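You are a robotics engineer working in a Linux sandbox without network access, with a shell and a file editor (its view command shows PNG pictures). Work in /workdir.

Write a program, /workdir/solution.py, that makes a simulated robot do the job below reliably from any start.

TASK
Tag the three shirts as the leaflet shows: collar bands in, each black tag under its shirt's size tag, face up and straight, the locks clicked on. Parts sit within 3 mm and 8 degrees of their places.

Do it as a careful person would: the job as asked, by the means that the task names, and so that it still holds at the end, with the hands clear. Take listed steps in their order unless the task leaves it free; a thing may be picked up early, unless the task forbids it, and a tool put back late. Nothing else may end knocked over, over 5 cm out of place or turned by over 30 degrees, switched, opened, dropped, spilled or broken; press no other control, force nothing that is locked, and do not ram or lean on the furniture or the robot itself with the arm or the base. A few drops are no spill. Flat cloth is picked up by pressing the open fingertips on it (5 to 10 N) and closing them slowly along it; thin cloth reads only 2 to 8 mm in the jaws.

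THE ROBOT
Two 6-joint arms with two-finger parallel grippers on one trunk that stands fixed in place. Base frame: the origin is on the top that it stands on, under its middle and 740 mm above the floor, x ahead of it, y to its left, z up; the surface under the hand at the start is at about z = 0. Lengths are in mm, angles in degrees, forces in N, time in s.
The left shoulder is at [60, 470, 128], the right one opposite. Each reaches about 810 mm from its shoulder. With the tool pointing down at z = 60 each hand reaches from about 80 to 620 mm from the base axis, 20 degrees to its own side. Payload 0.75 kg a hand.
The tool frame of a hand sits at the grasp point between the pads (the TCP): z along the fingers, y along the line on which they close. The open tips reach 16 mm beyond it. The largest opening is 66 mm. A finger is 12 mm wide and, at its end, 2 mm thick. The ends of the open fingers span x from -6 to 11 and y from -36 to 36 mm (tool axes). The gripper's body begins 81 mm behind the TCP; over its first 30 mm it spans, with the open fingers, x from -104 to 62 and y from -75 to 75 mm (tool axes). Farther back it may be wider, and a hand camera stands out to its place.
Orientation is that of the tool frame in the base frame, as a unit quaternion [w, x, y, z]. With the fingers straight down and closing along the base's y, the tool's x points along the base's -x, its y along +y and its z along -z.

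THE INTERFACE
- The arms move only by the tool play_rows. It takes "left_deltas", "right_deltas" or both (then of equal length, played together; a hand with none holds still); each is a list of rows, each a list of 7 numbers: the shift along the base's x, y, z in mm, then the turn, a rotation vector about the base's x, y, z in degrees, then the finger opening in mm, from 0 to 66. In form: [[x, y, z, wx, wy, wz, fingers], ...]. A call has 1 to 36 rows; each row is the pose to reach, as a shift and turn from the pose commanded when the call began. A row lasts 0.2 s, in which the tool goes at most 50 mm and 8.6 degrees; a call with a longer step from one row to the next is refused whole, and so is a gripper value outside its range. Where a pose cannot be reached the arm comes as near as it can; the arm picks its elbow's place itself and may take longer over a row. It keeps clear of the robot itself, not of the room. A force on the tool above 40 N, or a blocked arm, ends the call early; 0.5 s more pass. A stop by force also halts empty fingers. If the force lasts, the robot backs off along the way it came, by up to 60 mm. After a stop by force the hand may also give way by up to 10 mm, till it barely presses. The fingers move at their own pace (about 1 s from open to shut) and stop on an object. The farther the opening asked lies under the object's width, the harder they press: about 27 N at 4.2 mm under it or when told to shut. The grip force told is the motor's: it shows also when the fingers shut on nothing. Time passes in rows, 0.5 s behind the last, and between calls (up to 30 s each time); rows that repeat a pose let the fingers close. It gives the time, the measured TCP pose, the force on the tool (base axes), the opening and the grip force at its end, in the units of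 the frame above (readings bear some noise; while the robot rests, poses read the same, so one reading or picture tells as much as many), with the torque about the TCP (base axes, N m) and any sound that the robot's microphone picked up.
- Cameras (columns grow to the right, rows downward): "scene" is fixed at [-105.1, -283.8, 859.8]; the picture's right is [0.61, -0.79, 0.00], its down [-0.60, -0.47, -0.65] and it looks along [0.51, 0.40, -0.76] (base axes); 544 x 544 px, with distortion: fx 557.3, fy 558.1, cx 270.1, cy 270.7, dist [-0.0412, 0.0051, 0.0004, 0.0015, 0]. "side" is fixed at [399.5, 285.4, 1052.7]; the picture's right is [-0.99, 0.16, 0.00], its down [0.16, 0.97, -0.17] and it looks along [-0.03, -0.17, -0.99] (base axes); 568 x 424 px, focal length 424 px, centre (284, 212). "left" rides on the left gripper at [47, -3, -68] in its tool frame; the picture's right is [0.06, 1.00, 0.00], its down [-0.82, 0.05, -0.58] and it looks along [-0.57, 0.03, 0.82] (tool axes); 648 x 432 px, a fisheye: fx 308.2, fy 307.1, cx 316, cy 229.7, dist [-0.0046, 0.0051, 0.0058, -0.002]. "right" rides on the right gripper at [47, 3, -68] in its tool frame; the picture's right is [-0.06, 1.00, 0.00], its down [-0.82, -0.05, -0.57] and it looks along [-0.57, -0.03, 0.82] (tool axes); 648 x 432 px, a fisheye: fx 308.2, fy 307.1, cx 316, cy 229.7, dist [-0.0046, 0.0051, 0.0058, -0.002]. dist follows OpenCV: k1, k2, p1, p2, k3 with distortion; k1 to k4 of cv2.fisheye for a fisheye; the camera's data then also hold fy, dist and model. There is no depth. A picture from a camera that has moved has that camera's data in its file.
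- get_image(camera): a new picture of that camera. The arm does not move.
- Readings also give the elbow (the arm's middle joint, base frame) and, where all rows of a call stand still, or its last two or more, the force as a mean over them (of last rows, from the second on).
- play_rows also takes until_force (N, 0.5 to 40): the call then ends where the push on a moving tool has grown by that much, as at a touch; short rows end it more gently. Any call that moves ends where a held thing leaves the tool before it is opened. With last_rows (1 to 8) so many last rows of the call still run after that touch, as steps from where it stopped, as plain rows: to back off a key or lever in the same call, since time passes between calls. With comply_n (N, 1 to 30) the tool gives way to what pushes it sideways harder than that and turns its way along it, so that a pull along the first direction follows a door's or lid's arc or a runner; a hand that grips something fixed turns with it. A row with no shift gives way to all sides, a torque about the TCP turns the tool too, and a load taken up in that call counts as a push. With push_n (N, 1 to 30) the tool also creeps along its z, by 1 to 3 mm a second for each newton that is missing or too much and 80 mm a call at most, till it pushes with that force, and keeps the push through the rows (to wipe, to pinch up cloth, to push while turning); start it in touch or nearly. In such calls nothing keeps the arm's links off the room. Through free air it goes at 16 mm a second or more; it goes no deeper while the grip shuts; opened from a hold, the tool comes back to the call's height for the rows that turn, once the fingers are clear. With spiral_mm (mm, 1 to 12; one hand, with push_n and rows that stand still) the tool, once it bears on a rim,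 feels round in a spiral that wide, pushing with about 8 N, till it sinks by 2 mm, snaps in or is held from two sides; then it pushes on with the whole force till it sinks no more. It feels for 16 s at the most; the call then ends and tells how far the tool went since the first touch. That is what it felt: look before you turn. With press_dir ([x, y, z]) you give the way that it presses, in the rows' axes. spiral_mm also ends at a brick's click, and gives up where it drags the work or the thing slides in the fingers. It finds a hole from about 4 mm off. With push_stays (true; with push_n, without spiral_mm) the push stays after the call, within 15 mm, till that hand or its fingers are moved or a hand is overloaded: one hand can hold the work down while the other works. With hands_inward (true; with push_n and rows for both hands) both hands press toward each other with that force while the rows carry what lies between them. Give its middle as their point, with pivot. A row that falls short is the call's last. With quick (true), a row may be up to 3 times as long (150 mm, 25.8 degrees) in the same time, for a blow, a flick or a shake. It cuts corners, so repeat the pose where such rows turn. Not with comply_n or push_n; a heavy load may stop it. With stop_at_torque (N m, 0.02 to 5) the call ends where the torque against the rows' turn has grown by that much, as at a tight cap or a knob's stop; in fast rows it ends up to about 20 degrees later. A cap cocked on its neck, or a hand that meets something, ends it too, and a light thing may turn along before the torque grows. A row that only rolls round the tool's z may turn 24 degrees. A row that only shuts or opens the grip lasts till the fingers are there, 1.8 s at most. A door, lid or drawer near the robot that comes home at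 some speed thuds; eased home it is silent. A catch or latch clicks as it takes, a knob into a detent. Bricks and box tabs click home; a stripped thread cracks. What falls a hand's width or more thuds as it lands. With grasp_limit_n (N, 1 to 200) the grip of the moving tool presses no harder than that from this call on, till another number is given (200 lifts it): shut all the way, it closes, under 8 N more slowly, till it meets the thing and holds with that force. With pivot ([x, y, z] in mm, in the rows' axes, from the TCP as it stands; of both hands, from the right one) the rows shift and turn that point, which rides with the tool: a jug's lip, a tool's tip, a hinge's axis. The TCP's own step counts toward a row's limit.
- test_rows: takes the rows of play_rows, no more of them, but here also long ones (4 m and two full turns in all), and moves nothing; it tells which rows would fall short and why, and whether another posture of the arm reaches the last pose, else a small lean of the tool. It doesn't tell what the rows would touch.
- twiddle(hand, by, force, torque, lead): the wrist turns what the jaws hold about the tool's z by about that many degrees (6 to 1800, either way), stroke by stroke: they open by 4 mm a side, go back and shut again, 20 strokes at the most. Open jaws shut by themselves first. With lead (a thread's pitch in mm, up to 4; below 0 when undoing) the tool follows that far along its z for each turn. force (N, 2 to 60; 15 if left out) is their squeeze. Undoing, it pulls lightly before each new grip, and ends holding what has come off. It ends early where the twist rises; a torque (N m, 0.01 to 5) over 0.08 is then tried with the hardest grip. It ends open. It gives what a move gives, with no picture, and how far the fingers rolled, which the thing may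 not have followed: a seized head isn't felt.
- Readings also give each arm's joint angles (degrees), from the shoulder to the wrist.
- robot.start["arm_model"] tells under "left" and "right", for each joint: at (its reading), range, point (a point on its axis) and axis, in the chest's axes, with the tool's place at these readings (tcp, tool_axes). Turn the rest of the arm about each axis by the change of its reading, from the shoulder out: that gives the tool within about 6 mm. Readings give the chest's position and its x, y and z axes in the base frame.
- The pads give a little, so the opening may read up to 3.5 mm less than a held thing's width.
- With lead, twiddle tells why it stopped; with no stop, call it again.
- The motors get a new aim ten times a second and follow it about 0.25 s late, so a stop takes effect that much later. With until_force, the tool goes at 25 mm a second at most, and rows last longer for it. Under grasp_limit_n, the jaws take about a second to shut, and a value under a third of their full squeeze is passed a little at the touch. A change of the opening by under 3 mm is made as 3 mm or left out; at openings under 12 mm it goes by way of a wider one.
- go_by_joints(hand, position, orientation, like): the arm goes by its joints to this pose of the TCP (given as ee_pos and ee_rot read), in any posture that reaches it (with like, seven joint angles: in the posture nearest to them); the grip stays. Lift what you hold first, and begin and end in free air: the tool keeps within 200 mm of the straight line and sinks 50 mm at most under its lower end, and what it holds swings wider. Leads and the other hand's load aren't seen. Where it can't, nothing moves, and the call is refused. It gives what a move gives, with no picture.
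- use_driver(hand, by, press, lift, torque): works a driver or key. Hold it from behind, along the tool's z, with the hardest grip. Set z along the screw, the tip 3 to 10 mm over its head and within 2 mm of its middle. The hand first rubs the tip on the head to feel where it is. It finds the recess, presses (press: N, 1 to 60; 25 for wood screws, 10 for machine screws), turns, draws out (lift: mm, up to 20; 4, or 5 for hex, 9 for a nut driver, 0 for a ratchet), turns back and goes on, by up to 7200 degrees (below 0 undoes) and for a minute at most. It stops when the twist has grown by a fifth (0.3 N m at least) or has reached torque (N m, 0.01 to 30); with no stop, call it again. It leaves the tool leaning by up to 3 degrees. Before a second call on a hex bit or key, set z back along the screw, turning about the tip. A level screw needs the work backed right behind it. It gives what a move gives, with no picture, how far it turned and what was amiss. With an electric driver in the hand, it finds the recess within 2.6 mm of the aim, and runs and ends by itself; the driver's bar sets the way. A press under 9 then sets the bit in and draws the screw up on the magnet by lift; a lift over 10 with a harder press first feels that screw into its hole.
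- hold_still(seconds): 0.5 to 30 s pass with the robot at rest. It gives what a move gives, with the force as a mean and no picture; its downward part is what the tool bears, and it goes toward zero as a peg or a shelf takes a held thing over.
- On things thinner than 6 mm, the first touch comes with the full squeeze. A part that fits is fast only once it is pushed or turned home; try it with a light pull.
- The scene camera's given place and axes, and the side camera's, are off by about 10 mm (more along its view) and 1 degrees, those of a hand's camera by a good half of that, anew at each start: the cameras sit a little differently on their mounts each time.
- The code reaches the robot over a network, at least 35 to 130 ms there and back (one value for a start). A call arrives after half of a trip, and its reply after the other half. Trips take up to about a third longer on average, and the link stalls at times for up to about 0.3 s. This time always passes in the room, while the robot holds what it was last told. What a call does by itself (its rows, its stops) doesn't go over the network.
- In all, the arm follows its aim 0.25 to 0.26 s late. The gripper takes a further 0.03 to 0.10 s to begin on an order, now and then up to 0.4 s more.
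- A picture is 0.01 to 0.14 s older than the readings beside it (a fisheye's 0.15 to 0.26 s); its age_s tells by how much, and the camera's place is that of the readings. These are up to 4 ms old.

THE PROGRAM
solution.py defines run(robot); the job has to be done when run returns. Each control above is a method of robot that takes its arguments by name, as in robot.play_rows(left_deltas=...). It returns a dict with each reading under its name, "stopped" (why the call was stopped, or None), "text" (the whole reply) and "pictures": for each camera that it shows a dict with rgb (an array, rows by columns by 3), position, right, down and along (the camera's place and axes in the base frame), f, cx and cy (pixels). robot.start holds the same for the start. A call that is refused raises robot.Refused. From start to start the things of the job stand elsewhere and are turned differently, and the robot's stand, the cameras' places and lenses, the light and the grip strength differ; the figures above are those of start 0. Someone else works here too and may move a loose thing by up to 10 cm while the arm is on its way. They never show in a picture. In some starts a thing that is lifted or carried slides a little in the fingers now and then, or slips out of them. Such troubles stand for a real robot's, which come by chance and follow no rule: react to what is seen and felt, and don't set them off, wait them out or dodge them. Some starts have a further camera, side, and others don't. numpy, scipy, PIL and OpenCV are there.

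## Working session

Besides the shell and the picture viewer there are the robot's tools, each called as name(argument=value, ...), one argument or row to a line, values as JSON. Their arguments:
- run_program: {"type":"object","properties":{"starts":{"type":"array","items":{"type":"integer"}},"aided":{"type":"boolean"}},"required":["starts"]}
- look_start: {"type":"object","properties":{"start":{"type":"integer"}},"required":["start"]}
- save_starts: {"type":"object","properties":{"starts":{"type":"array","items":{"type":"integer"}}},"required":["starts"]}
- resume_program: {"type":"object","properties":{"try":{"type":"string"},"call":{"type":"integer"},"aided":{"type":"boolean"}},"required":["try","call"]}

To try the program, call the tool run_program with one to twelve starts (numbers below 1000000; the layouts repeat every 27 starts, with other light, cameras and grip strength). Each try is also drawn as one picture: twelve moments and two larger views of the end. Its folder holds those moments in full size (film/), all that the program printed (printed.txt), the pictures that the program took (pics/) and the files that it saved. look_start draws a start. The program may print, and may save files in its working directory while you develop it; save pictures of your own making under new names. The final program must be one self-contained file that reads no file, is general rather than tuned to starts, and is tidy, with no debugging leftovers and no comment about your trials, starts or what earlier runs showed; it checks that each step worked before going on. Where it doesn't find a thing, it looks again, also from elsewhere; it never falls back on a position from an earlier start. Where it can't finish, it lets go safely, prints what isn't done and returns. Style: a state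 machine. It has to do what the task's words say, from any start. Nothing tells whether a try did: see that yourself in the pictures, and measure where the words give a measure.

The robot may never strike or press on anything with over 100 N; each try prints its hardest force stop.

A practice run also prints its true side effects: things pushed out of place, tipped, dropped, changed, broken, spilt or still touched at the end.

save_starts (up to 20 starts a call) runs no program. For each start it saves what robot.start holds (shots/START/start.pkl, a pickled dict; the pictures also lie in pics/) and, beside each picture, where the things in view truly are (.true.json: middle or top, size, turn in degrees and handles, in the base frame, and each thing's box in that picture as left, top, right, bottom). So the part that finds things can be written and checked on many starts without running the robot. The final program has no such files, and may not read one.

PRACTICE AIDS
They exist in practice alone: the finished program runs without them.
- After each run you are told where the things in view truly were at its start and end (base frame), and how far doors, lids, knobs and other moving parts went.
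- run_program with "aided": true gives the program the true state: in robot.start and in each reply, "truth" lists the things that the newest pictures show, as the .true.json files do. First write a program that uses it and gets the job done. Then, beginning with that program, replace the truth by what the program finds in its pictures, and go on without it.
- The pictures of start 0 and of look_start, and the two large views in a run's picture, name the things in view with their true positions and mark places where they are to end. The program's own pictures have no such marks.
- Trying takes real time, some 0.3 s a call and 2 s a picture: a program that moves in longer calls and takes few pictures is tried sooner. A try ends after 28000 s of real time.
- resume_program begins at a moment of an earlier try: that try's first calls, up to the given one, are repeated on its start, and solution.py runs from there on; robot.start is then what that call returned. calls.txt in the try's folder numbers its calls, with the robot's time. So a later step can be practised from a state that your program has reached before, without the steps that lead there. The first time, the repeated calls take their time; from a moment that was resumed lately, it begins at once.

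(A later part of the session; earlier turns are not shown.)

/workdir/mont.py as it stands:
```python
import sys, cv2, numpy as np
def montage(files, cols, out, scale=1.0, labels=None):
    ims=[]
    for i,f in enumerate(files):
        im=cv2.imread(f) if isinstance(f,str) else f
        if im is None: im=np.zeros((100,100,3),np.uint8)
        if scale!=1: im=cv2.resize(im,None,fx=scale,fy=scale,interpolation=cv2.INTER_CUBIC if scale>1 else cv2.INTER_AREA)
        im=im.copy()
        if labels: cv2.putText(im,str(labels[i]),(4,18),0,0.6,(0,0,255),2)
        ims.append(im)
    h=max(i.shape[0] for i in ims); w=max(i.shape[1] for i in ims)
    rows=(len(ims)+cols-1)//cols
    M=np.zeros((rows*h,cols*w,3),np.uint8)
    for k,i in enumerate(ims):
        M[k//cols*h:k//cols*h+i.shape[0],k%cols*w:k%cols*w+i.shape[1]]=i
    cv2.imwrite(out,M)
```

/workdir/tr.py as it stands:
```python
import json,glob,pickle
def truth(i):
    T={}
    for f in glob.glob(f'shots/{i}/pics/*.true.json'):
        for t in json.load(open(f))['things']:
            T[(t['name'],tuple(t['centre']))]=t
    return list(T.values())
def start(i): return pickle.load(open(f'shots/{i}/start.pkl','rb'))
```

```bash
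cd /workdir && cat src/c_view.py src/d_calib.py
```

```text
# ---------------------------------------------------------------- pictures
HUES = {6: (0.62, 0.20, 0.18), 4: (0.48, 0.39, 0.13), 8: (0.23, 0.48, 0.29), "kraft": (0.42, 0.34, 0.24),
        "blue": (0.23, 0.33, 0.44), "grey": (0.33, 0.34, 0.33)}  # the sizes' colours and others, as shares of red, green, blue


def camera_pose(picture):
    axes = np.array([picture["right"], picture["down"], picture["along"]], float).T
    return rigid(picture["position"], nearest_rotation(axes))


def sample(image, pixels):
    pixels = pixels.astype(np.float32)
    return cv2.remap(image, pixels[..., 0], pixels[..., 1], cv2.INTER_LINEAR, borderMode=cv2.BORDER_CONSTANT)


class View:
    """A hand camera's picture with its lens, its pose and a mask of what the fingers leave free."""

    def __init__(self, picture, pose, hand=None, gap=OPEN):
        self.image = np.asarray(picture["rgb"], np.float32)
        self.pose, self.hand = pose, hand
        self.focal = np.array([picture["f"], picture.get("fy", picture["f"])], float)
        self.centre = np.array([picture["cx"], picture["cy"]], float)
        self.lens = np.array(picture["dist"], float)
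        rows, columns = np.indices(self.image.shape[:2])
        self.free = (np.hypot(columns - self.centre[0], rows - self.centre[1]) < 322).astype(np.float32)
        if hand is not None:
            for side in (1, -1):
                self.hide(carry(hand, finger_hull(gap, side)))

    def project(self, points):
        local = carry(inverse(self.pose), points)
        radius = np.hypot(local[..., 0], local[..., 1]) + 1e-9
        angle = np.minimum(np.arctan2(radius, local[..., 2]), 1.5)
        bent = angle * np.polyval([*self.lens[3::-1], 1], angle ** 2)
        return local[..., :2] * (bent / radius)[..., None] * self.focal + self.centre

    def hide_part(self, kind, pose, rim=5):
        for hull in kind.hulls:
            self.hide(carry(pose, hull), rim)

    def hide(self, points, rim=5):
        """Masks the convex hull of these points."""
        hull = cv2.convexHull(np.round(self.project(points)).astype(np.int32))
        cv2.fillConvexPoly(self.free, hull, 0)
        cv2.polylines(self.free, [hull], True, 0, rim)

    def normals(self, points, tangents):
        """Pixels of outline points, and the directions across the outline, to its right."""
        pixels = self.project(points)
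        along = unit(self.project(points + 0.2 * tangents) - pixels)
        return pixels, np.stack([-along[..., 1], along[..., 0]], -1)

    def edges(self, pixels, normals, steps, reach, plain):
        """Seeks an edge within reach of each pixel: a given colour step or, for none, any (if plain, the inner colour's end).

        Returns the offsets along the normals, the edges' contrast, and which pixels were in sight.
        """
        offsets = np.arange(-reach - 4, reach + 4.01, 0.5)
        across = pixels[:, None] + offsets[None, :, None] * normals[:, None]
        along = np.stack([-normals[:, 1], normals[:, 0]], 1)[:, None]
        profile = sum(sample(self.image, across + k * along) for k in (-1.2, 0, 1.2)) / 3
        free = sample(self.free, across) > 0.99
        free, offsets = free[:, 5:-11] & free[:, 11:-5], offsets[8:-8]
        in_sight = free[:, len(offsets) // 2]
        change = profile[:, 10:-6] - profile[:, 6:-10]
        contrast = np.einsum("nsc,nc->ns", change, unit(steps))
        merit = contrast.copy()
        border = ~steps.any(axis=1) & in_sight
        if border.any():
            inner = np.median(profile[border, :4].reshape(-1, 3), axis=0)
            strange = np.linalg.norm(profile[border] - inner, axis=2) / (0.25 * np.linalg.norm(inner) + 8)
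            contrast[border] = np.linalg.norm(change[border], axis=2)
            merit[border] = np.sqrt(contrast[border]) / (1 + plain * ((strange[:, 1:-15] + strange[:, 3:-13]) / 2) ** 4)
        contrast, merit = contrast * free, merit * free * (1 - 0.3 * (offsets / reach) ** 2)
        each, best = np.arange(len(pixels)), np.clip(merit.argmax(1), 1, len(offsets) - 2)
        for _ in range(2):
            climb = (contrast[each, best + 1] > contrast[each, best]).astype(int)
            best = np.clip(best + climb - (contrast[each, best - 1] > contrast[each, best]), 1, len(offsets) - 2)
        low, peak, high = (contrast[each, best + k] for k in (-1, 0, 1))
        found = in_sight & free[each, best - 1] & free[each, best + 1] & (peak >= low) & (peak >= high)
        between = np.clip(0.5 * (low - high) / np.minimum(low - 2 * peak + high, -1e-6), -1, 1)
        return offsets[best] + 0.5 * between, peak * found, in_sight

    def fit(self, shape, guess, spread, reach=10):
        """The pose near guess at which the shape's outline lies on the picture's edges.

        spread: how far guess may be off, about and along its own axes (degrees, mm).
        """
        stiffness = 1 / np.r_[np.radians(spread[:3]), spread[3:]] ** 2
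        pose = guess
        for reach in [r for r in (20, 16, 12, 9, 6, 4, 3) if r <= reach] + [2.5, 2.5]:
            points, tangents, steps = shape.outline(inverse(pose) @ self.pose, reach)
            pixels, normals = self.normals(carry(pose, points), tangents @ pose[:3, :3].T)
            offsets, contrast, in_sight = self.edges(pixels, normals, steps, reach, shape.plain)
            seen = pixels + offsets[:, None] * normals
            for round_ in range(4):
                pixels = self.project(carry(pose, points))
                errors = ((seen - pixels) * normals).sum(1)
                slopes = np.stack([((self.project(carry(pose, points + 0.01 * axis)) - pixels) * normals).sum(1) * 100
                                   for axis in np.eye(3)], 1)
                slopes = np.hstack([np.cross(points, slopes), slopes])
                weights = (contrast > 4) * np.minimum(contrast / 15, 1) / (1 + (errors / max(0.6, reach / (2 + round_))) ** 2) ** 2
                drift = inverse(guess) @ pose
                normal = slopes.T @ (slopes * weights[:, None]) + np.diag(stiffness)
                change = np.linalg.solve(normal, slopes.T @ (weights * errors)
                                         - stiffness * np.r_[turn_vector(drift[:3, :3]), drift[:3, 3]])
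                pose = pose @ rigid(change[3:], turn(change[:3]))
        return Fit(pose, (contrast > 4) & (np.abs(errors) < 1), in_sight, np.sqrt(np.diag(np.linalg.inv(normal))))

    def candidates(self, shape, guesses, count=4):
        """The few of many guessed poses at which the shape's outline meets the most edges."""
        points, tangents, steps = shape.outline(inverse(guesses[len(guesses) // 2]) @ self.pose, 12)
        soft = cv2.GaussianBlur(self.image, (0, 0), 1.5)
        scores = []
        for batch in np.array_split(guesses, math.ceil(len(guesses) / 1000)):
            turned = batch[:, :3, :3].transpose(0, 2, 1)
            pixels, normals = self.normals(points @ turned + batch[:, None, :3, 3], tangents @ turned)
            outer, inner = sample(soft, pixels + 3 * normals), sample(soft, pixels - 3 * normals)
            change = (outer - inner) / (np.linalg.norm(outer + inner, axis=2, keepdims=True) + 40)
            merit = np.where(steps.any(axis=1), (change * unit(steps)).sum(2), np.linalg.norm(change, axis=2))
            free = sample(self.free, pixels + 4 * normals) * sample(self.free, pixels - 4 * normals)
            scores.append((np.clip(merit, -0.1, 0.1) * free).sum(1))
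        chosen = []
        for pose in guesses[np.argsort(-np.concatenate(scores))[:400]]:
            if len(chosen) < count and all(np.abs(carry(pose, points) - carry(other, points)).max() > 6 for other in chosen):
                chosen.append(pose)
        return chosen

    def search(self, shape, guess, spread, span, yaws=(0,), pace=2.5):
        """Fits a shape that lies within span mm of guess, turned by about one of the yaws."""
        grid = np.arange(-span, span + 0.1, pace)
        guesses = np.array([shifted(guess @ place(yaw=yaw), x, y) for yaw in yaws for x in grid for y in grid])
        return max((self.fit(shape, pose, spread, 9) for pose in self.candidates(shape, guesses)), key=lambda fit: fit.hits)

    def sweep(self, shape, height, yaws, count, scale=1.5):
        """The poses on a level plane, anywhere in sight, at which the shape's outline meets the most edges."""
        xs, ys = (self.pose[k, 3] + np.arange(low, high, scale) for k, low, high in ((0, -150, 400), (1, -330, 330)))
        pixels = self.project(np.stack([*np.meshgrid(xs, ys, indexing="ij"), np.full((len(xs), len(ys)), height)], -1))
        top = cv2.GaussianBlur(sample(self.image, pixels), (0, 0), 0.8)
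        free = cv2.erode(sample(self.free, pixels), np.ones((5, 5), np.uint8))
        gain = (free / (np.linalg.norm(top, axis=2) + 20) / 4)[..., None]
        along_x, along_y = cv2.Sobel(top, -1, 0, 1) * gain, cv2.Sobel(top, -1, 1, 0) * gain
        margin, merits = 100, {}

        def merit(step, sector):
            if (step, sector) not in merits:
                change = along_x * math.cos(sector * math.pi / 8) + along_y * math.sin(sector * math.pi / 8)
                value = change @ unit(np.float32(step)) if any(step) else np.linalg.norm(change, axis=2)
                merits[step, sector] = np.pad(cv2.dilate(np.clip(value / 0.15, -1, 1), np.ones((3, 3), np.uint8)), margin)
            return merits[step, sector]

        points, tangents, steps = shape.outline(place(z=100), 20)
        scores = np.zeros((len(yaws), len(xs), len(ys)), np.float32)
        for score, yaw in zip(scores, yaws):
            cells = np.round(carry(place(yaw=yaw), points)[:, :2] / scale).astype(int) + margin
            sectors = np.round((np.degrees(np.arctan2(-tangents[:, 0], tangents[:, 1])) + yaw) / 22.5).astype(int) % 16
            for (i, j), step, sector in zip(cells, steps, sectors):
                score += merit(tuple(step), sector)[i:i + len(xs), j:j + len(ys)]
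        best, chosen, room = scores.max(0), [], round(12 / scale)
        for _ in range(count):
            i, j = np.unravel_index(best.argmax(), best.shape)
            chosen.append(place(xs[i], ys[j], height, yaws[scores[:, i, j].argmax()]))
            best[max(i - room, 0):i + room, max(j - room, 0):j + room] = -np.inf
        return chosen

    def hue(self, points):
        """Names the colour at these points; None where most of them are out of sight."""
        pixels = self.project(points)[None]
        free = sample(self.free, pixels)[0] > 0.99
        if free.mean() < 0.4:
            return None
        colour = np.median(sample(self.image, pixels)[0][free], axis=0) + 1
        name = min(HUES, key=lambda name: np.linalg.norm(colour / colour.sum() - HUES[name]))
        return name if name != "grey" else "black" if colour.sum() < 290 else "white"

    def shows(self, shape, pose):
        """Whether the shape's colours are there, as far as they are in sight."""
        return all(self.hue(carry(pose, points)) in (hue, None) for points, hue in shape.marks)


class Fit:
    """A fitted pose, how many outline points met an edge, their share of those in sight, and its doubt."""

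    def __init__(self, pose, hit, in_sight, doubt):
        self.pose, self.hit, self.in_sight = pose, hit, in_sight
        self.hits, self.share = int(hit.sum()), hit.sum() / max(in_sight.sum(), 1)
        self.tilt_doubt, self.doubt = math.degrees(max(doubt[:2])), max(doubt[3:])


# ---------------------------------------------------------------- what the things look like

BORDER, LIGHTER, DARKER = np.zeros(3), np.ones(3), -np.ones(3)


def line(start, end, count, step, trim=1.2):
    """Outline points along a line; step is the colour on its right less that on its left, seen from above."""
    start, end = np.array(start, float), np.array(end, float)
    along = unit(end - start)
    return np.linspace(start + trim * along, end - trim * along, count), np.tile(along, (count, 1)), np.tile(step, (count, 1))


def oval(centre, x_radius, y_radius, count, step, first=0.0, last=360.0):
    angles = np.radians(first + (last - first) * (np.arange(count) + 0.5) / count)
    cos, sin, flat = np.cos(angles), np.sin(angles), np.zeros(count)
    return (centre + np.stack([x_radius * cos, y_radius * sin, flat], 1),
            unit(np.stack([-x_radius * sin, y_radius * cos, flat], 1)) * np.sign(last - first), np.tile(step, (count, 1)))


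def join(parts):
    return tuple(np.vstack(column).astype(float) for column in zip(*parts))


def box(x0, x1, y0, y1, z, x_count, y_count, step, trim=1.5):
    corners = [(x0, y0, z), (x1, y0, z), (x1, y1, z), (x0, y1, z), (x0, y0, z)]
    return join(line(a, b, count, step, trim) for a, b, count in zip(corners, corners[1:], (x_count, y_count) * 2))


class Shape:
    """A thing's outline (bold edges, and fine ones that count only in a narrow search) and its patches of colour."""
    plain = True

    def __init__(self, bold, fine=(), marks=()):
        self.bold, self.whole, self.marks = join(bold), join([*bold, *fine]), marks

    def outline(self, camera, reach):
        return self.whole if reach <= 3 else self.bold


def finger_hull(gap, side):
    """Points around one finger, in the hand's frame."""
    corners = [(-5, 0, 0), (5, 0, 0), (-5, 2.3, 0), (5, 2.3, 0), (13, 2.3, 22), (22.3, 4.6, 46), (34, 7.5, 76),
               (-9.6, 13.5, 26), (-14, 25, 50), (-20, 45, 70), (20, 60, 70), (-20, 25, 70)]
    return np.array([(x, side * (gap / 2 + y), z) for x, y, z in corners])


def finger_shape(gap):
    parts = []
    for side in (1, -1):
        outer = [(-9.66, 13.45, 26), (-4.54, 2.0, 0)]
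        inner = [(-5, 0, 0), (5, 0, 0), (22.35, 4.64, 46)]
        for start, end, count in ((*outer, 16), (*inner[:2], 8), (*inner[1:], 24)):
            ends = [(x, side * (gap / 2 + y), z) for x, y, z in (start, end)]
            parts.append(line(*ends[::side], count, LIGHTER, 1.5))
    return Shape(parts)


CLOTH = {6: (110, 125, 155), 4: (110, 175, 215), 8: (160, 190, 170)}
TRIM = {6: (20, 20, 50), 4: (50, 110, 160), 8: (15, 50, 35)}
SIZE_COLOUR = {6: (205, 55, 50), 4: (230, 185, 35), 8: (55, 150, 75)}
KRAFT, STICKER = np.array([190.0, 155.0, 105.0]), (-44.96, 57.45, 0.2)
SHIRT_TOP, PIN_HEIGHT, SHIRT_PITCH, COLLAR_AHEAD = 22.5, 16.5, 212.0, 45.7
TAG_WIDTH, TAG_HEAD, TAG_LENGTH = 55.0, 8.0, {"black": 90.0, 8: 82.0, 6: 78.0, 4: 74.0}


def shirt_shape(size):
    """Origin at the foot of the pin, x toward the collar."""
    cloth = np.array(CLOTH[size], float)
    trim, across, flaps = cloth - TRIM[size], np.linspace(16, 55, 20), []
    for side, knots in ((1, (-5.5, 5.35, 21.17, 44.4)), (-1, (-6.02, 3.48, 16.12, 34.33))):
        curve = np.polyfit((16, 29, 42, 55), knots, 3)
        points = np.stack([np.polyval(curve, across), side * across, -0.25 - 0.7 * ((across - 16) / 40) ** 2], 1)
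        flaps.append((points, -side * unit(np.gradient(points, axis=0)), np.tile(trim, (20, 1))))
    stripes = [line(start, end, 8, trim, 0) for start, end in (
        ((50.75, 88, -1.5), (51.97, 66, -0.45)), ((63.12, 66, -0.45), (61.31, 88, -1.5)),
        ((53.94, -66, -1.75), (53.28, -88, -2.15)), ((64.22, -88, -2.15), (65.31, -66, -1.75)))]
    return Shape([oval(STICKER, 15.77, 15.77, 32, cloth - SIZE_COLOUR[size]),
                  box(-73.22, -47.97, -93.0, -28.23, -0.9, 6, 14, cloth - (15, 15, 25)),
                  line((-125, -12.66, 0), (-12, -12.66, 0), 24, trim), line((-12, 12.66, 0), (-125, 12.66, 0), 24, trim),
                  box(55.76, 65.19, -6.15, 6.15, 0.5, 3, 4, DARKER), *flaps, *stripes])


def tag_shape(kind):
    """Origin at the hole, in the printed face, x from the foot to the head."""
    half, head, foot, corner = TAG_WIDTH / 2, TAG_HEAD, TAG_HEAD - TAG_LENGTH[kind], 5.5
    stripe = 0 if kind == "black" else 14
    parts = [line((foot + corner + stripe, -half, 0), (head - corner, -half, 0), 20, BORDER),
             line((head, corner - half, 0), (head, half - corner, 0), 12, BORDER),
             line((head - corner, half, 0), (foot + corner + stripe, half, 0), 20, BORDER),
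             line((foot, half - corner, 0), (foot, corner - half, 0), 12, BORDER)]
    for x, y, first in ((head - corner, corner - half, -90), (head - corner, half - corner, 0),
                        (foot + corner, half - corner, 90), (foot + corner, corner - half, 180)):
        parts.append(oval((x, y, 0), corner, corner, 2, BORDER, first, first + 90))
    if stripe:
        parts.append(box(foot + 5, foot + 19, -half, half, 0, 0, 12, KRAFT - SIZE_COLOUR[kind], 3))
    marks = [(line((x, -22, 0), (x, 22, 0), 12, BORDER)[0], hue) for x, hue in ((foot + 12, kind), (-4, "kraft" if stripe else kind))]
    return Shape(parts, [oval((0, 0, 0), 2.15, 2.15, 10, BORDER, 360, 0)], marks)


SHIRTS = {size: shirt_shape(size) for size in CLOTH}
TAGS = {kind: tag_shape(kind) for kind in TAG_LENGTH}


BAND_HEIGHT, BAND_RADII, BAND_WALL = 20.0, np.array([25.3, 32.5]), 0.8
LOCK_HEIGHT, LOCK_RADIUS = 14.0, 6.5


class BandShape:
    """A band's bright rim, which looks thicker from afar, and its foot; origin in the middle of the rim."""
    marks, plain = (), True

    def __init__(self, in_collar):
        self.in_collar = in_collar

    def outline(self, camera, reach):
        half = math.hypot(BAND_WALL, np.linalg.norm(camera[:3, 3]) / 140) / 2
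        parts = [oval((0, 0, 0), *(BAND_RADII + half), 48, DARKER), oval((0, 0, 0), *(BAND_RADII - half), 48, DARKER, 360, 0)]
        if reach <= 6:
            x, y = camera[:2, 3] / BAND_RADII
            facing, foot = math.degrees(math.atan2(y, x)), (0, 0, -BAND_HEIGHT)
            parts.append(oval(foot, *(BAND_RADII - BAND_WALL / 2), 20, BORDER, facing + 235, facing + 125))
            if not self.in_collar and math.hypot(x, y) > 1.2:
                wide = math.degrees(math.acos(1 / math.hypot(x, y))) - 12
                parts.append(oval(foot, *(BAND_RADII + BAND_WALL / 2), 20, BORDER, facing - wide, facing + wide))
        return join(parts)


class LockShape:
    """A white cylinder's silhouette; origin in the middle of its top, which is its brightest part unless shaded."""
    marks = [(oval((0, 0, 0), radius, radius, 10, BORDER)[0], "white") for radius in (1.0, 4.3)]

    def __init__(self, shaded):
        self.plain = not shaded

    def outline(self, camera, reach):
        top, foot, radius = np.zeros(3), np.array([0, 0, -LOCK_HEIGHT]), LOCK_RADIUS
        if reach > 12:
            return oval(top, radius, radius, 24, DARKER)
        x, y = camera[:2, 3]
        facing = math.degrees(math.atan2(y, x))
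        half = math.degrees(math.acos(min(0.95, radius / (math.hypot(x, y) + 1e-6))))
        left, right = (radius * np.array([math.cos(a), math.sin(a), 0]) for a in np.radians([facing - half, facing + half]))
        parts = [oval(top, radius, radius, 20, BORDER, facing + half, facing + 360 - half),
                 line(left, left + foot, 4, BORDER, 2), line(right + foot, right, 4, BORDER, 2),
                 oval(foot, radius, radius, 12, BORDER, facing - half, facing + half)]
        return join(parts + [oval(top, radius, radius, 10, DARKER, facing - half, facing + half)] * self.plain)


BAND, SEATED_BAND, LOCK, HELD_LOCK = BandShape(False), BandShape(True), LockShape(False), LockShape(True)


def calibrate(hand, pictures):
    """Finds where the camera sits on the hand, from the open fingers in its pictures."""
    brightest = dict(pictures[0], rgb=np.max([picture["rgb"] for picture in pictures], axis=0))
    view, fingers = View(brightest, hand.mount), finger_shape(OPEN)
    grid = np.arange(-21, 21.1, 1.5)
    guesses = np.array([shifted(np.eye(4), x, y, z) for x in grid[2:-2] for y in grid[4:-4] for z in grid])
    return max((view.fit(fingers, guess, (0.35, 0.35, 0.35, 10, 10, 10), 9) for guess in view.candidates(fingers, guesses)),
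               key=lambda fit: fit.hits)
```

```bash
cd /workdir && cat src/e_parts.py
```

```text
# ---------------------------------------------------------------- how the parts are held and where they go

class Band:
    """Pinched by its wall, so that it stays round."""
    name, shape, held_shape, seated_shape = "collar band", BAND, BAND, SEATED_BAND
    rests, turns = (BAND_HEIGHT,), (0, 180)
    yaws, least_hits, least_share = range(-90, 90, 15), 50, 0.68
    opening, squeeze, gaps, headroom = 16.0, 5.0, (1.0, 5.0), 12.0
    loose, slide = (3, 3, 8, 8, 8, 8), (4, 4, 6, 3, 3, 3)
    hulls = [np.vstack([oval((0, 0, z), *BAND_RADII, 2, BORDER, angle - 10, angle + 30)[0] for z in (0, -BAND_HEIGHT)])
             for angle in range(0, 360, 20)]
    seat = place(COLLAR_AHEAD, 0, 19.5)
    stopovers = [place(x, y, 19.0) for x in (-60, -95) for y in (55, -55)]

    def grips(self, overhanging):
        for yaw in (0, 20, -20, 40, -40, 60, -60):
            for lean in (10, 20, 0, -10, -20, -30):
                for side in (1, -1):
                    jaws = side * about_z(math.radians(yaw))[:2, 1]
                    yield place(*(BAND_RADII * unit(BAND_RADII * jaws)), -6, yaw, lean)


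class Tag:
    """Held by its long edges, gently."""
    rests, turns = (14.5,), (0,)
    yaws, least_hits, least_share = range(-12, 13, 4), 50, 0.7
    opening, squeeze, gaps, headroom = OPEN, 4.0, (52.0, 56.5), 8.0
    loose, slide = (3, 3, 3, 8, 8, 8), (3, 4, 3, 3, 3, 3)

    def __init__(self, size):
        self.name = "black tag" if size == "black" else f"size {size} tag"
        self.shape = self.held_shape = self.seated_shape = TAGS[size]
        self.foot = TAG_HEAD - TAG_LENGTH[size]
        self.middle = (self.foot + TAG_HEAD) / 2
        self.hulls = [[(x, y * TAG_WIDTH / 2, 0) for x in (TAG_HEAD, self.foot) for y in (1, -1)]]
        self.seat = place(z=2.8 if size == "black" else 3.8)
        self.stopovers = [place(-136 - self.middle, 0, 2.8)]

    def grips(self, overhanging):
        if overhanging:
            return [place(self.foot + 13, 0, -4, 0, lean) for lean in (10, 16, 4)]
        return [place(self.middle - back, 0, -3.5, 0, lean) for back, lean in ((0, 16), (0, 22), (0, 27), (12, 27), (22, 27))]


class Lock:
    name, shape, held_shape, seated_shape = "lock", LOCK, HELD_LOCK, LOCK
    rests, turns = (19.0,), (0, 20, -20, 40, -40)
    yaws, least_hits, least_share = (0,), 36, 0.74
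    opening, squeeze, gaps, headroom = 34.0, 200.0, (9.0, 14.0), 10.0
    loose, slide = (0.5, 0.5, 0.1, 8, 8, 2), (1, 2, 0.1, 3, 1, 2)
    hulls = [np.vstack([oval((0, 0, z), LOCK_RADIUS, LOCK_RADIUS, 12, BORDER)[0] for z in (0, -LOCK_HEIGHT)])]
    seat = place(z=19.5)
    stopovers = [place(x, y, 13.0) for x in (-60, -100) for y in (-58, 58)]

    def grips(self, overhanging):
        return [place(0, 0, -9, 0, lean) for lean in (16, 22, 28)]


BANDS, BLACK_TAGS, LOCKS = Band(), Tag("black"), Lock()
SIZE_TAGS = {size: Tag(size) for size in SHIRTS}
STEPS = [dict.fromkeys(SHIRTS, BANDS), dict.fromkeys(SHIRTS, BLACK_TAGS), SIZE_TAGS, dict.fromkeys(SHIRTS, LOCKS)]


class Shirt:
    def __init__(self, size):
        self.size, self.shape, self.pose, self.wears = size, SHIRTS[size], None, []


class Part:
    """A loose part, where it was last seen, and the shirt on which it was set down, if any."""

    def __init__(self, kind, pose, shirt=None):
        self.kind, self.pose, self.shirt = kind, pose, shirt


class Leg:
    """One carry by one hand: from where a part lies to its seat on a shirt, or to a stopover there."""

    def __init__(self, hand, grip, turned, shirt, spot, final):
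        self.hand, self.grip, self.turned, self.shirt, self.spot, self.final = hand, grip, turned, shirt, spot, final
```

```bash
cd /workdir && cat src/f_job.py devlog.py
```

```text
# ---------------------------------------------------------------- the job

PARK = {"left": place(300, 400, 170, 0, 5), "right": place(300, -290, 170, 0, 5)}
LOOKOUTS = [("right", place(230, -100, 170, 0, 5)), ("right", place(400, -170, 150, 0, 25)),
            ("left", place(230, 220, 170, 0, 5)), ("left", place(400, 110, 150, 0, 25)), ("left", place(400, 330, 150, 0, 25)),
            ("left", place(430, 480, 160, 0, 15)), ("left", place(290, 480, 170, 0, 0)), ("left", place(230, 500, 170, 0, -22))]
SHIRT_SPREAD = (3, 3, 3, 8, 8, 8)


class Job:
    """The state machine: each state is a method that returns the next state."""

    def __init__(self, robot):
        self.robot = robot
        self.hands = {side: Hand(robot, side) for side in ("left", "right")}
        self.shirts, self.parts = {}, []
        self.part = self.leg = self.held = self.lost = None
        self.setbacks = self.surveys = 0

    def run(self):
        state = self.prepare
        while state:
            try:
                state = state()
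            except Setback as setback:
                print("Setback:", setback)
                state = self.recover

    def use(self, side):
        """This hand, with the other one out of its way."""
        for hand in self.hands.values():
            if hand.side != side and abs(hand.pose[1, 3]) < abs(PARK[hand.side][1, 3]) - 20:
                hand.travel(PARK[hand.side])
        return self.hands[side]

    # ---- seeing

    def see_shirt(self, hand, shirt, span, view=None):
        """Finds the shirt near where it was; what lies on it is left out of the picture."""
        view = view or hand.look()
        for kind in shirt.wears:
            view.hide_part(kind, shirt.pose @ kind.seat, 9)
        fit = view.search(shirt.shape, shirt.pose, SHIRT_SPREAD, span, (-3, 0, 3) if span > 5 else (0,))
        note("shirt", shirt.size, fit, shirt.pose)
        if fit.hits < 35 or fit.share < 0.5:
            raise Setback(f"shirt {shirt.size} is not where it was")
        shirt.pose = hand.learn_level(fit.pose, SHIRT_TOP)

    def see_part(self, hand, part, span):
        kind = part.kind
        fit = hand.look().search(kind.shape, part.pose, kind.loose, span, (-6, 0, 6) if span > 5 and kind is not LOCKS else (0,))
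        note("part", kind.name, fit, part.pose)
        if fit.hits < 20 or fit.share < 0.55:
            raise Setback(f"the {kind.name} is not where it was")
        part.pose = fit.pose

    def see_held(self, shape=None):
        """Measures how the part sits in the fingers; returns the picture with the part masked."""
        hand, kind = self.leg.hand, self.part.kind
        view = hand.look()
        fit = view.fit(shape or kind.held_shape, hand.pose @ self.held, kind.slide)
        note("held", kind.name, fit, hand.pose @ self.held)
        if fit.hits < 8 or fit.share < 0.4:
            raise Setback(f"the {kind.name} is not in the fingers as it should be")
        self.held = inverse(hand.pose) @ fit.pose
        view.hide_part(kind, fit.pose)
        return view

    def spot_shirts(self, hand, view):
        """Notes the shirts that this picture shows well, and levels the hand by the nearest."""
        fits = {}
        for guess in view.sweep(SHIRTS[4], SHIRT_TOP, range(-20, 21, 4), 3):
            size = view.hue(carry(guess, oval(STICKER, 11, 11, 12, BORDER)[0]))
            if size in SHIRTS and size not in fits and apart(guess, view.pose) < 260:
                fit = view.fit(SHIRTS[size], guess, SHIRT_SPREAD, 9)
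                note("spot shirt", size, fit, np.eye(4))
                if fit.hits > 80 and fit.share > 0.65:
                    fits[size] = fit
        if fits:
            before = hand.pose
            hand.learn_level(min(fits.values(), key=lambda fit: fit.tilt_doubt).pose, SHIRT_TOP)
            for size, fit in fits.items():
                self.shirts.setdefault(size, Shirt(size)).pose = at_height(levelled(hand.pose @ inverse(before) @ fit.pose), SHIRT_TOP)

    def spot_parts(self, view, kind):
        """Notes the loose parts of this kind that this picture shows well."""
        for height in kind.rests:
            for guess in view.sweep(kind.shape, height, kind.yaws, 10):
                fit = view.fit(kind.shape, guess, (1, 1, kind.loose[2], 5, 5, 2), 4)
                taken = [part.pose for part in self.parts if part.kind is kind]
                taken += [shirt.pose @ kind.seat for shirt in self.shirts.values() if kind in shirt.wears]
                if (fit.hits >= kind.least_hits and fit.share >= kind.least_share and view.shows(kind.shape, fit.pose)
                        and apart(fit.pose, view.pose) < 300 and all(apart(fit.pose, pose) > 28 for pose in taken)):
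                    note("spot", kind.name, fit, np.eye(4))
                    self.parts.append(Part(kind, at_height(levelled(fit.pose), height)))

    # ---- planning

    def missing(self):
        """The kinds of which fewer parts have been seen than are still needed."""
        needed = collections.Counter(kind for step in STEPS for kind in step.values())
        needed.subtract(kind for shirt in self.shirts.values() for kind in shirt.wears)
        needed.subtract(part.kind for part in self.parts)
        return list(+needed)

    def legs(self, kind, pose, overhanging, shirt, spot, final):
        """The ways in which one hand can take a part from this pose to this spot on the shirt."""
        for leeway in (14, 6, 0):
            for hand in self.hands.values():
                for grip in kind.grips(overhanging):
                    def fits(where):
                        return min(hand.leeway(where @ grip), hand.leeway(shifted(where @ grip, z=35))) > leeway

                    end = next((spot @ place(yaw=yaw) for yaw in kind.turns
                                if fits(shirt.pose @ spot @ place(yaw=yaw)) and abs(wrap(yaw + yaw_of(grip))) < 70), None)
                    for yaw in kind.turns if end is not None else ():
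                        start = pose @ place(yaw=yaw)
                        if abs(yaw_of(start @ grip)) < 80 and fits(start) and hand.is_clear(start @ grip):
                            yield Leg(hand, grip, place(yaw=yaw), shirt, end, final)

    def route(self, part, shirt):
        """The legs that bring the part to its seat on this shirt, by a stopover if no hand reaches both."""
        kind = part.kind
        direct = next(self.legs(kind, part.pose, part.shirt is not None, shirt, kind.seat, True), None)
        if direct:
            return [direct]
        stops = sorted(((host, spot) for host in self.shirts.values() for spot in kind.stopovers),
                       key=lambda stop: abs((stop[0].pose @ stop[1])[1, 3]))
        for host, spot in stops:
            last = next(self.legs(kind, host.pose @ spot, True, shirt, kind.seat, True), None)
            first = last and next(self.legs(kind, part.pose, part.shirt is not None, host, spot, False), None)
            if first:
                return [first, last]
        return None

    # ---- the states

    def prepare(self):
        for hand in self.hands.values():
            hand.anchor(30)
        for side, hand in self.hands.items():
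            pictures = []
            for pose in (place(30, 0, 70, 0, 5), place(0, 0, 0, -20, 25), place(0, 0, 0, 20, 10)):
                hand.move(rigid(PARK[side][:3, 3], np.eye(3)) @ pose)
                pictures.append(hand.picture())
            fit = calibrate(hand, pictures)
            note("fingers", side, fit, np.eye(4))
            hand.mount = inverse(fit.pose) @ hand.mount
        return self.survey

    def survey(self):
        """Looks around until all shirts and all parts that are still needed have been seen."""
        lookouts = LOOKOUTS
        if self.lost is not None:
            hand = self.leg.hand
            near = hand.within_reach(place(min(max(self.lost[0, 3] - 20, 250), 420), self.lost[1, 3], 150, 0, -15 if self.lost[0, 3] < 280 else 5))
            lookouts = [(hand.side, near)] + sorted(lookouts, key=lambda lookout: apart(lookout[1], self.lost))
        aside = (0, 60, -60)[self.surveys % 3] if self.lost is None else 0
        self.surveys += self.lost is None
        for side, pose in lookouts:
            if len(self.shirts) == len(SHIRTS) and not self.missing():
                break
            hand = self.use(side)
            hand.travel(hand.within_reach(shifted(pose, y=aside)))
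            picture = hand.picture()
            self.spot_shirts(hand, hand.view(picture))
            for kind in self.missing():
                self.spot_parts(hand.view(picture), kind)
        self.lost = None
        return self.choose

    def choose(self):
        self.leg = None
        if len(self.shirts) < len(SHIRTS):
            raise Setback("not all shirts are in sight")
        for step in STEPS:
            waiting = [shirt for shirt in self.shirts.values() if step[shirt.size] not in shirt.wears]
            if not waiting:
                continue
            routes = {(part, shirt): self.route(part, shirt) for shirt in waiting for part in self.parts
                      if part.kind is step[shirt.size]}
            plans = [list(zip(parts, waiting)) for parts in itertools.permutations({part: 0 for part, _ in routes}, len(waiting))]
            plans = [plan for plan in plans if all(routes.get(pair) for pair in plan)]
            if not plans:
                raise Setback("not all parts are in sight and in reach")
            plan = min(plans, key=lambda plan: sum(1000 * len(routes[part, shirt]) + apart(part.pose, shirt.pose) ** 2 / 1000
                                                   for part, shirt in plan))
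            pair = max(plan, key=lambda pair: (pair[0].shirt is not None, len(routes[pair])))
            self.part, self.leg = pair[0], routes[pair][0]
            note("choose", self.part.kind.name, self.leg)
            return self.pick
        return self.leave

    def pick(self):
        part, kind, grip = self.part, self.part.kind, self.leg.turned @ self.leg.grip
        hand = self.use(self.leg.hand.side)
        hand.grip(OPEN)
        above = kind.headroom - grip[2, 3]
        hand.travel(hand.within_reach(shifted(part.pose @ grip, z=above + 45)))
        self.see_part(hand, part, 20)
        hand.move(shifted(part.pose @ grip, z=above), 15)
        self.see_part(hand, part, 3)
        hand.grip(kind.opening)
        hand.settle(part.pose @ grip, 1.0, 5)
        self.held = inverse(hand.pose) @ part.pose @ self.leg.turned
        hand.grip(0.0, kind.squeeze)
        note("gap", hand.gap)
        if not kind.gaps[0] < hand.gap < kind.gaps[1]:
            raise Setback(f"the fingers missed the {kind.name}")
        hand.move(shifted(hand.pose, z=25), 6)
        self.see_held()
        return self.bring

    def over(self, rise, back=0.0):
        """The hand's pose that puts the held part so far above its spot."""
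        leg = self.leg
        return leg.shirt.pose @ place(-back, 0, rise) @ leg.spot @ inverse(self.held)

    def bring(self):
        hand, leg, kind = self.leg.hand, self.leg, self.part.kind
        back = (leg.spot @ inverse(self.held))[0, 3] + 40
        hand.travel(hand.within_reach(self.over(45, back)))
        self.see_shirt(hand, leg.shirt, 12, self.see_held())
        if not leg.final:
            return self.set_down
        return {BANDS: self.insert, LOCKS: self.press}.get(kind, self.thread)

    def let_go(self):
        hand, kind = self.leg.hand, self.part.kind
        self.part.pose = hand.pose @ self.held
        hand.grip(kind.opening)
        self.held = None
        hand.move(shifted(hand.pose, z=kind.headroom + 15), 5)
        hand.grip(OPEN)

    def set_down(self):
        hand, leg = self.leg.hand, self.leg
        hand.settle(self.over(8), 1.5, 15)
        self.see_held()
        hand.move(self.over(0.5 if self.part.kind in (BANDS, LOCKS) else 2.5), 2)
        self.let_go()
        self.part.pose, self.part.shirt = leg.shirt.pose @ leg.spot, leg.shirt
        return self.choose

    def insert(self):
        hand, leg = self.leg.hand, self.leg
        hand.move(self.over(40))
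        hand.move(self.over(15), 8)
        self.see_shirt(hand, leg.shirt, 0, self.see_held())
        hand.settle(self.over(13), 1.0)
        hand.move(self.over(5), 1.5)
        self.see_shirt(hand, leg.shirt, 0, self.see_held(SEATED_BAND))
        note("band", inverse(leg.shirt.pose @ leg.spot) @ hand.pose @ self.held)
        hand.move(self.over(-0.5), 1.5)
        self.let_go()
        return self.check

    def thread(self):
        hand, leg = self.leg.hand, self.leg
        tip = PIN_HEIGHT - leg.spot[2, 3]
        for _ in range(4):
            hand.move(self.over(tip + 6), 8)
            self.see_shirt(hand, leg.shirt, 3, self.see_held())
            hand.settle(self.over(tip + 3), 1.0)
            hand.move(self.over(tip - 4), 1.5)
            self.see_shirt(hand, leg.shirt, 0, self.see_held())
            hole = inverse(leg.shirt.pose) @ hand.pose @ self.held
            note("hole", hole)
            if hole[2, 3] < PIN_HEIGHT - 1.5:
                hand.move(self.over(tip - 7), 1.5)
                self.let_go()
                return self.check
        raise Setback(f"the {self.part.kind.name} does not go onto the pin")

    def press(self):
        hand, leg = self.leg.hand, self.leg
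        tip = PIN_HEIGHT + LOCK_HEIGHT - leg.spot[2, 3]
        hand.move(self.over(tip + 6), 8)
        self.see_shirt(hand, leg.shirt, 3, self.see_held())
        hand.settle(self.over(tip + 3), 1.0)
        hand.move(self.over(3), 1.5)
        self.see_held()
        for depth in range(0, 34, 3):
            hand.move(self.over(-depth), 50, pressing=True)
            note("press", depth, inverse(leg.shirt.pose) @ hand.pose @ self.held, hand.force, hand.heard)
            if "snap" in hand.heard or hand.force[2] > 35:
                break
        hand.move(hand.pose, pressing=True)
        self.let_go()
        return self.check

    def check(self):
        hand, shirt, kind = self.leg.hand, self.leg.shirt, self.part.kind
        hand.move(hand.within_reach(shirt.pose @ place(-30, 0, 60, 0, 15)))
        picture = hand.picture()
        view = hand.view(picture)
        view.hide_part(kind, shirt.pose @ kind.seat, 9)
        self.see_shirt(hand, shirt, 3, view)
        spread = (0.1, 0.1, 0.1, 0.3, 0.3, 3) if kind is LOCKS else kind.loose
        fit = hand.view(picture).search(kind.seated_shape, shirt.pose @ kind.seat, spread, 0 if kind is LOCKS else 5)
        shirt.wears.append(kind)
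        note("check", kind.name, fit, shirt.pose @ kind.seat)
        self.parts.remove(self.part)
        self.setbacks = 0
        return self.choose

    def recover(self):
        self.setbacks += 1
        if self.setbacks > 5:
            return self.leave
        if self.leg is None:
            return self.survey
        hand, kind = self.leg.hand, self.part.kind
        if self.held is not None and kind.gaps[0] < hand.gap < kind.gaps[1]:
            hand.look()
            hand.move(hand.within_reach(at_height(hand.pose, CRUISE)), 10)
            return self.bring
        self.lost = self.part.pose if self.held is None else hand.pose @ self.held
        self.held = None
        hand.look()
        hand.grip(max(hand.opening, kind.opening))
        hand.move(hand.within_reach(at_height(hand.pose, CRUISE)), 10)
        hand.grip(OPEN)
        hand.look()
        note("lost", self.lost, now(kind.name.split()[0]))
        if self.part in self.parts:
            self.parts.remove(self.part)
        return self.survey

    def leave(self):
        for side, hand in self.hands.items():
            hand.grip(OPEN)
            hand.travel(PARK[side])
            hand.look()


def run(robot):
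    Job(robot).run()


# ================================================================ development only
import pickle, traceback, time as _time
np.set_printoptions(precision=2, suppress=True, linewidth=170)
DEV = dict(calls=[], views=[], fits=[], notes=[])
def show(p): return np.r_[p[:3,3],yaw_of(p),np.degrees(p[0,2]),np.degrees(p[1,2])]
def _strip(r):
    r = dict(r)
    if r.get('pictures'):
        r['pictures'] = {k: {a: b for a, b in v.items() if a != 'rgb'} for k, v in r['pictures'].items()}
    return r
class Spy:
    def __init__(s, robot): s._r = robot; s.start = robot.start; s.Refused = robot.Refused; DEV['start'] = _strip(robot.start)
    def __getattr__(s, name):
        f = getattr(s._r, name)
        def g(**kw):
            r = f(**kw); DEV['calls'].append((name, kw, _strip(r)))
            if name == 'get_image':
                for p in r['pictures'].values(): p['call'] = len(DEV['calls'])
                DEV['truth'] = r.get('truth')
            return r
        return g
_vi = View.__init__
def _vinit(s, picture, pose, hand=None, gap=OPEN):
    _vi(s, picture, pose, hand, gap); s.id = len(DEV['views'])
    DEV['views'].append(dict(pic={a: b for a, b in picture.items() if a != 'rgb'}, pose=pose, hand=hand, gap=gap, hidden=[]))
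View.__init__ = _vinit
_vh = View.hide
def _vhide(s, points, rim=5):
    _vh(s, points, rim)
    if hasattr(s, 'id'): DEV['views'][s.id]['hidden'].append((np.array(points), rim))
View.hide = _vhide
def _name(shape):
    for k, v in globals().items():
        if v is shape: return k
        if isinstance(v, dict) and k.isupper() and k != 'DEV':
            for a, b in v.items():
                if b is shape: return f'{k}[{a!r}]'
_depth = [0]
def _wrapfit(fn):
    def g(s, shape, guess, *a, **k):
        _depth[0] += 1
        try: f = fn(s, shape, guess, *a, **k)
        finally: _depth[0] -= 1
        if not _depth[0] and f is not None and hasattr(s, 'id'):
            DEV['fits'].append(dict(view=s.id, shape=_name(shape), guess=guess, args=a, kw=k, fn=fn.__name__, pose=f.pose, hit=f.hit, in_sight=f.in_sight, hits=f.hits, share=f.share, doubt=f.doubt, tilt_doubt=f.tilt_doubt))
        return f
    return g
View.fit = _wrapfit(View.fit); View.search = _wrapfit(View.search)
def things(robot, name):
    return sorted([t for t in robot.start['truth'] if name in t['name']], key=lambda t: -t['centre'][1])
def now(name): return [(t['name'], t['centre'], t['yaw'], t['tilt']) for t in DEV.get('truth') or [] if name in t['name']]
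_run = run
def run(robot):
    try: _run(Spy(robot))
    except Exception: print(traceback.format_exc()[-1000:])
    finally:
        pickle.dump(DEV, open('log.pkl', 'wb')); open('notes.txt', 'w').write('\n'.join(DEV['notes']) + '\n')
def note(what, *a):
    def f(x):
        if isinstance(x, Fit): return f'hits {x.hits} share {x.share:.2f} doubt {x.doubt:.2f}/{x.tilt_doubt:.2f}'
        if isinstance(x, Leg): return f'{x.hand.side} grip {show(x.grip).round(0)} turn {yaw_of(x.turned):.0f} -> {x.shirt.size} {show(x.spot)[:4].round(0)} final {x.final}'
        if isinstance(x, np.ndarray) and x.shape == (4, 4): return str(show(x).round(1))
        return str(x)
    a = list(a)
    if len(a) == 3 and isinstance(a[1], Fit): a[2] = inverse(a[2]) @ a[1].pose
    if what == 'check':
        names = dict(collar='band', black='black', size='size', lock='lock'); p = DEV['fits'][-1]['pose']
        a += [[t[1:] for t in now(names[a[0].split()[0]]) if math.dist(t[1][:2], p[:2, 3]) < 60]]
    DEV['notes'].append(' '.join([f'c{len(DEV["calls"])} v{len(DEV["views"])-1}', what, *map(f, a)]))
_print = print
def print(*a):
    note('PRINT', *a); _print(*a)
```

```bash
cd /workdir && ls; cat pr.sh sheet.py off.py; head -50 022_start4/notes.txt | cut -c1-170
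```

```text
__pycache__
ba1.pkl
ba1.py
ba2.pkl
ba2.py
ba3.pkl
ba3.py
ba4.py
ba5.py
ba6.py
cam.py
devlog.py
e.py
e1.py
e2.py
e3.py
e4.py
e5.py
e6.py
e7.py
edge.py
elib.py
f1.pkl
f2.pkl
fing.pkl
fing.py
fnd.py
fr.py
judge.py
kin.py
lib0.py
mk.sh
mont.py
off.py
pics
plan.py
pr.sh
runs
sheet.py
shots
solution.py
src
src_ctx2
start0
t.py
tagba.py
tr.py
v
#!/bin/bash
# pr.sh run-glob [grep pattern]
for d in /workdir/runs/$1; do echo "== $d"; grep -E "${2:-.}" $d/notes.txt | sed -E 's/  +/ /g; s/\[ /[/g; s/ \]/]/g; s/ hits / h/; s/ share / s/; s/ doubt / d/' | cut -c1-${W:-150}; done
from off import *
R=Run(sys.argv[1]); ids=[int(a) for a in sys.argv[2:]]
R.sheet(ids,'v/a.png',2 if len(ids)<=4 else 3,1,1.0 if len(ids)<=4 else 0.75)
import glob,pickle,sys,time
import numpy as np, cv2
from mont import montage
import tr
for f in sorted(glob.glob('/workdir/src/*.py')): exec(compile(open(f).read(),f,'exec'))
np.set_printoptions(precision=2,suppress=True,linewidth=170)
def old_log(path):
    L=pickle.load(open(path,'rb'))
    return L[0]['r'],[e for e in L if e['kind']=='pic']
def old_tool(e): return rigid(e['p'],nearest_rotation(e['R']))
def bgr(view): return cv2.cvtColor(np.clip(view.image,0,255).astype(np.uint8),cv2.COLOR_RGB2BGR)
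def overlay(view,items,scale=2,crop=None,gamma=1.0):
    im=bgr(view)
    if gamma!=1: im=(255*(im/255.)**gamma).astype(np.uint8)
    im=cv2.resize(im,None,fx=scale,fy=scale,interpolation=cv2.INTER_CUBIC)
    for shape,fit in items:
        pose=getattr(fit,'pose',fit)
        pts=shape.outline(inverse(pose)@view.pose,2.5)[0] if hasattr(shape,'outline') else np.asarray(shape,float)
        px=view.project(carry(pose,pts))
        for k,p in enumerate(px):
            c=(0,0,255)
            if hasattr(fit,'hit') and len(fit.hit)==len(px): c=(0,255,0) if fit.hit[k] else ((0,0,255) if fit.in_sight[k] else (255,128,0))
            q=(p+0.5)*scale-0.5
            cv2.circle(im,(int(q[0]*16),int(q[1]*16)),16,c,-1,cv2.LINE_AA,4)
    if crop is not None:
        c=(view.project(np.asarray(crop[0],float))+0.5)*scale
        im=cv2.getRectSubPix(im,crop[1],(float(c[0]),float(c[1])))
    return cv2.rotate(im,cv2.ROTATE_180)
def show(p): return np.r_[p[:3,3],yaw_of(p),np.degrees(p[0,2]),np.degrees(p[1,2])]
import os,json
class Run:
    def __init__(s,name):
        if not os.path.isdir(name): name=sorted(glob.glob(f'/workdir/runs/{name}'))[-1]
        s.dir=name; s.D=pickle.load(open(name+'/log.pkl','rb')); s.pics={}
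        fs=sorted([f for f in glob.glob(name+'/pics/*.png') if not os.path.basename(f).startswith('000_')],key=lambda f:int(os.path.basename(f).split('_')[0]))
        calls=[i+1 for i,c in enumerate(s.D['calls']) if c[0]=='get_image']
        s.pics=dict(zip(calls[::-1],fs[::-1])) if len(fs)>=len(calls) else dict(zip(calls,fs))
        s.fits=s.D['fits']
    def view(s,i,hidden=True):
        v=s.D['views'][i]; pic=dict(v['pic'])
        pic['rgb']=cv2.cvtColor(cv2.imread(s.pics[pic['call']]),cv2.COLOR_BGR2RGB)
        V=View(pic,v['pose'],v['hand'],v['gap']); V.call=pic['call']; V.gap=v['gap']
        if hidden:
            for pts,rim in v['hidden']: V.hide(pts,rim)
        return V
    def draw(s,i,scale=1,crop=None,gamma=1.0):
        class F: pass
        items=[]
        for f in s.fits:
            if f['view']==i and f['shape']:
                o=F(); o.__dict__.update(f); items.append((eval(f['shape']),o))
        return overlay(s.view(i),items,scale,crop,gamma)
    def sheet(s,ids,out='v/a.png',cols=2,scale=1,shrink=1.0):
        ids=[i for i in ids if s.D['views'][i]['pic'].get('call') in s.pics]
        montage([s.draw(i,scale) for i in ids],cols,out,shrink,[f"v{i} c{s.D['views'][i]['pic']['call']}" for i in ids])
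def joint_log(R,side):
    S=R.D['start']; tool=rigid(S[side+'_ee_pos'],from_quaternion(S[side+'_ee_rot'])); aim=tool.copy(); out=[]
    for i,(n,kw,r) in enumerate(R.D['calls']):
        if n=='play_rows' and side+'_deltas' in kw:
            rows=np.array(kw[side+'_deltas']); 
            aims=[rigid(aim[:3,3]+d[:3],turn(np.radians(d[3:6]))@aim[:3,:3]) for d in rows]
            tool=rigid(r[side+'_ee_pos'],from_quaternion(r[side+'_ee_rot']))
            aim=tool.copy() if r['stopped'] else aims[-1]
            out.append(dict(call=i+1,cmd=np.degrees([joints_for(side,a) for a in aims]),q=np.degrees(joints_for(side,tool)),tool=tool,r=r,kw=kw))
        elif n=='go_by_joints' and kw['hand']==side: aim=rigid(kw['position'],from_quaternion(kw['orientation']))
        elif n=='get_image' and kw['camera']==side:
            out.append(dict(call=i+1,cam=camera_pose(r['pictures'][side]),tool=tool,r=r))
    return outhead: cannot open '022_start4/notes.txt' for reading: No such file or directory
```

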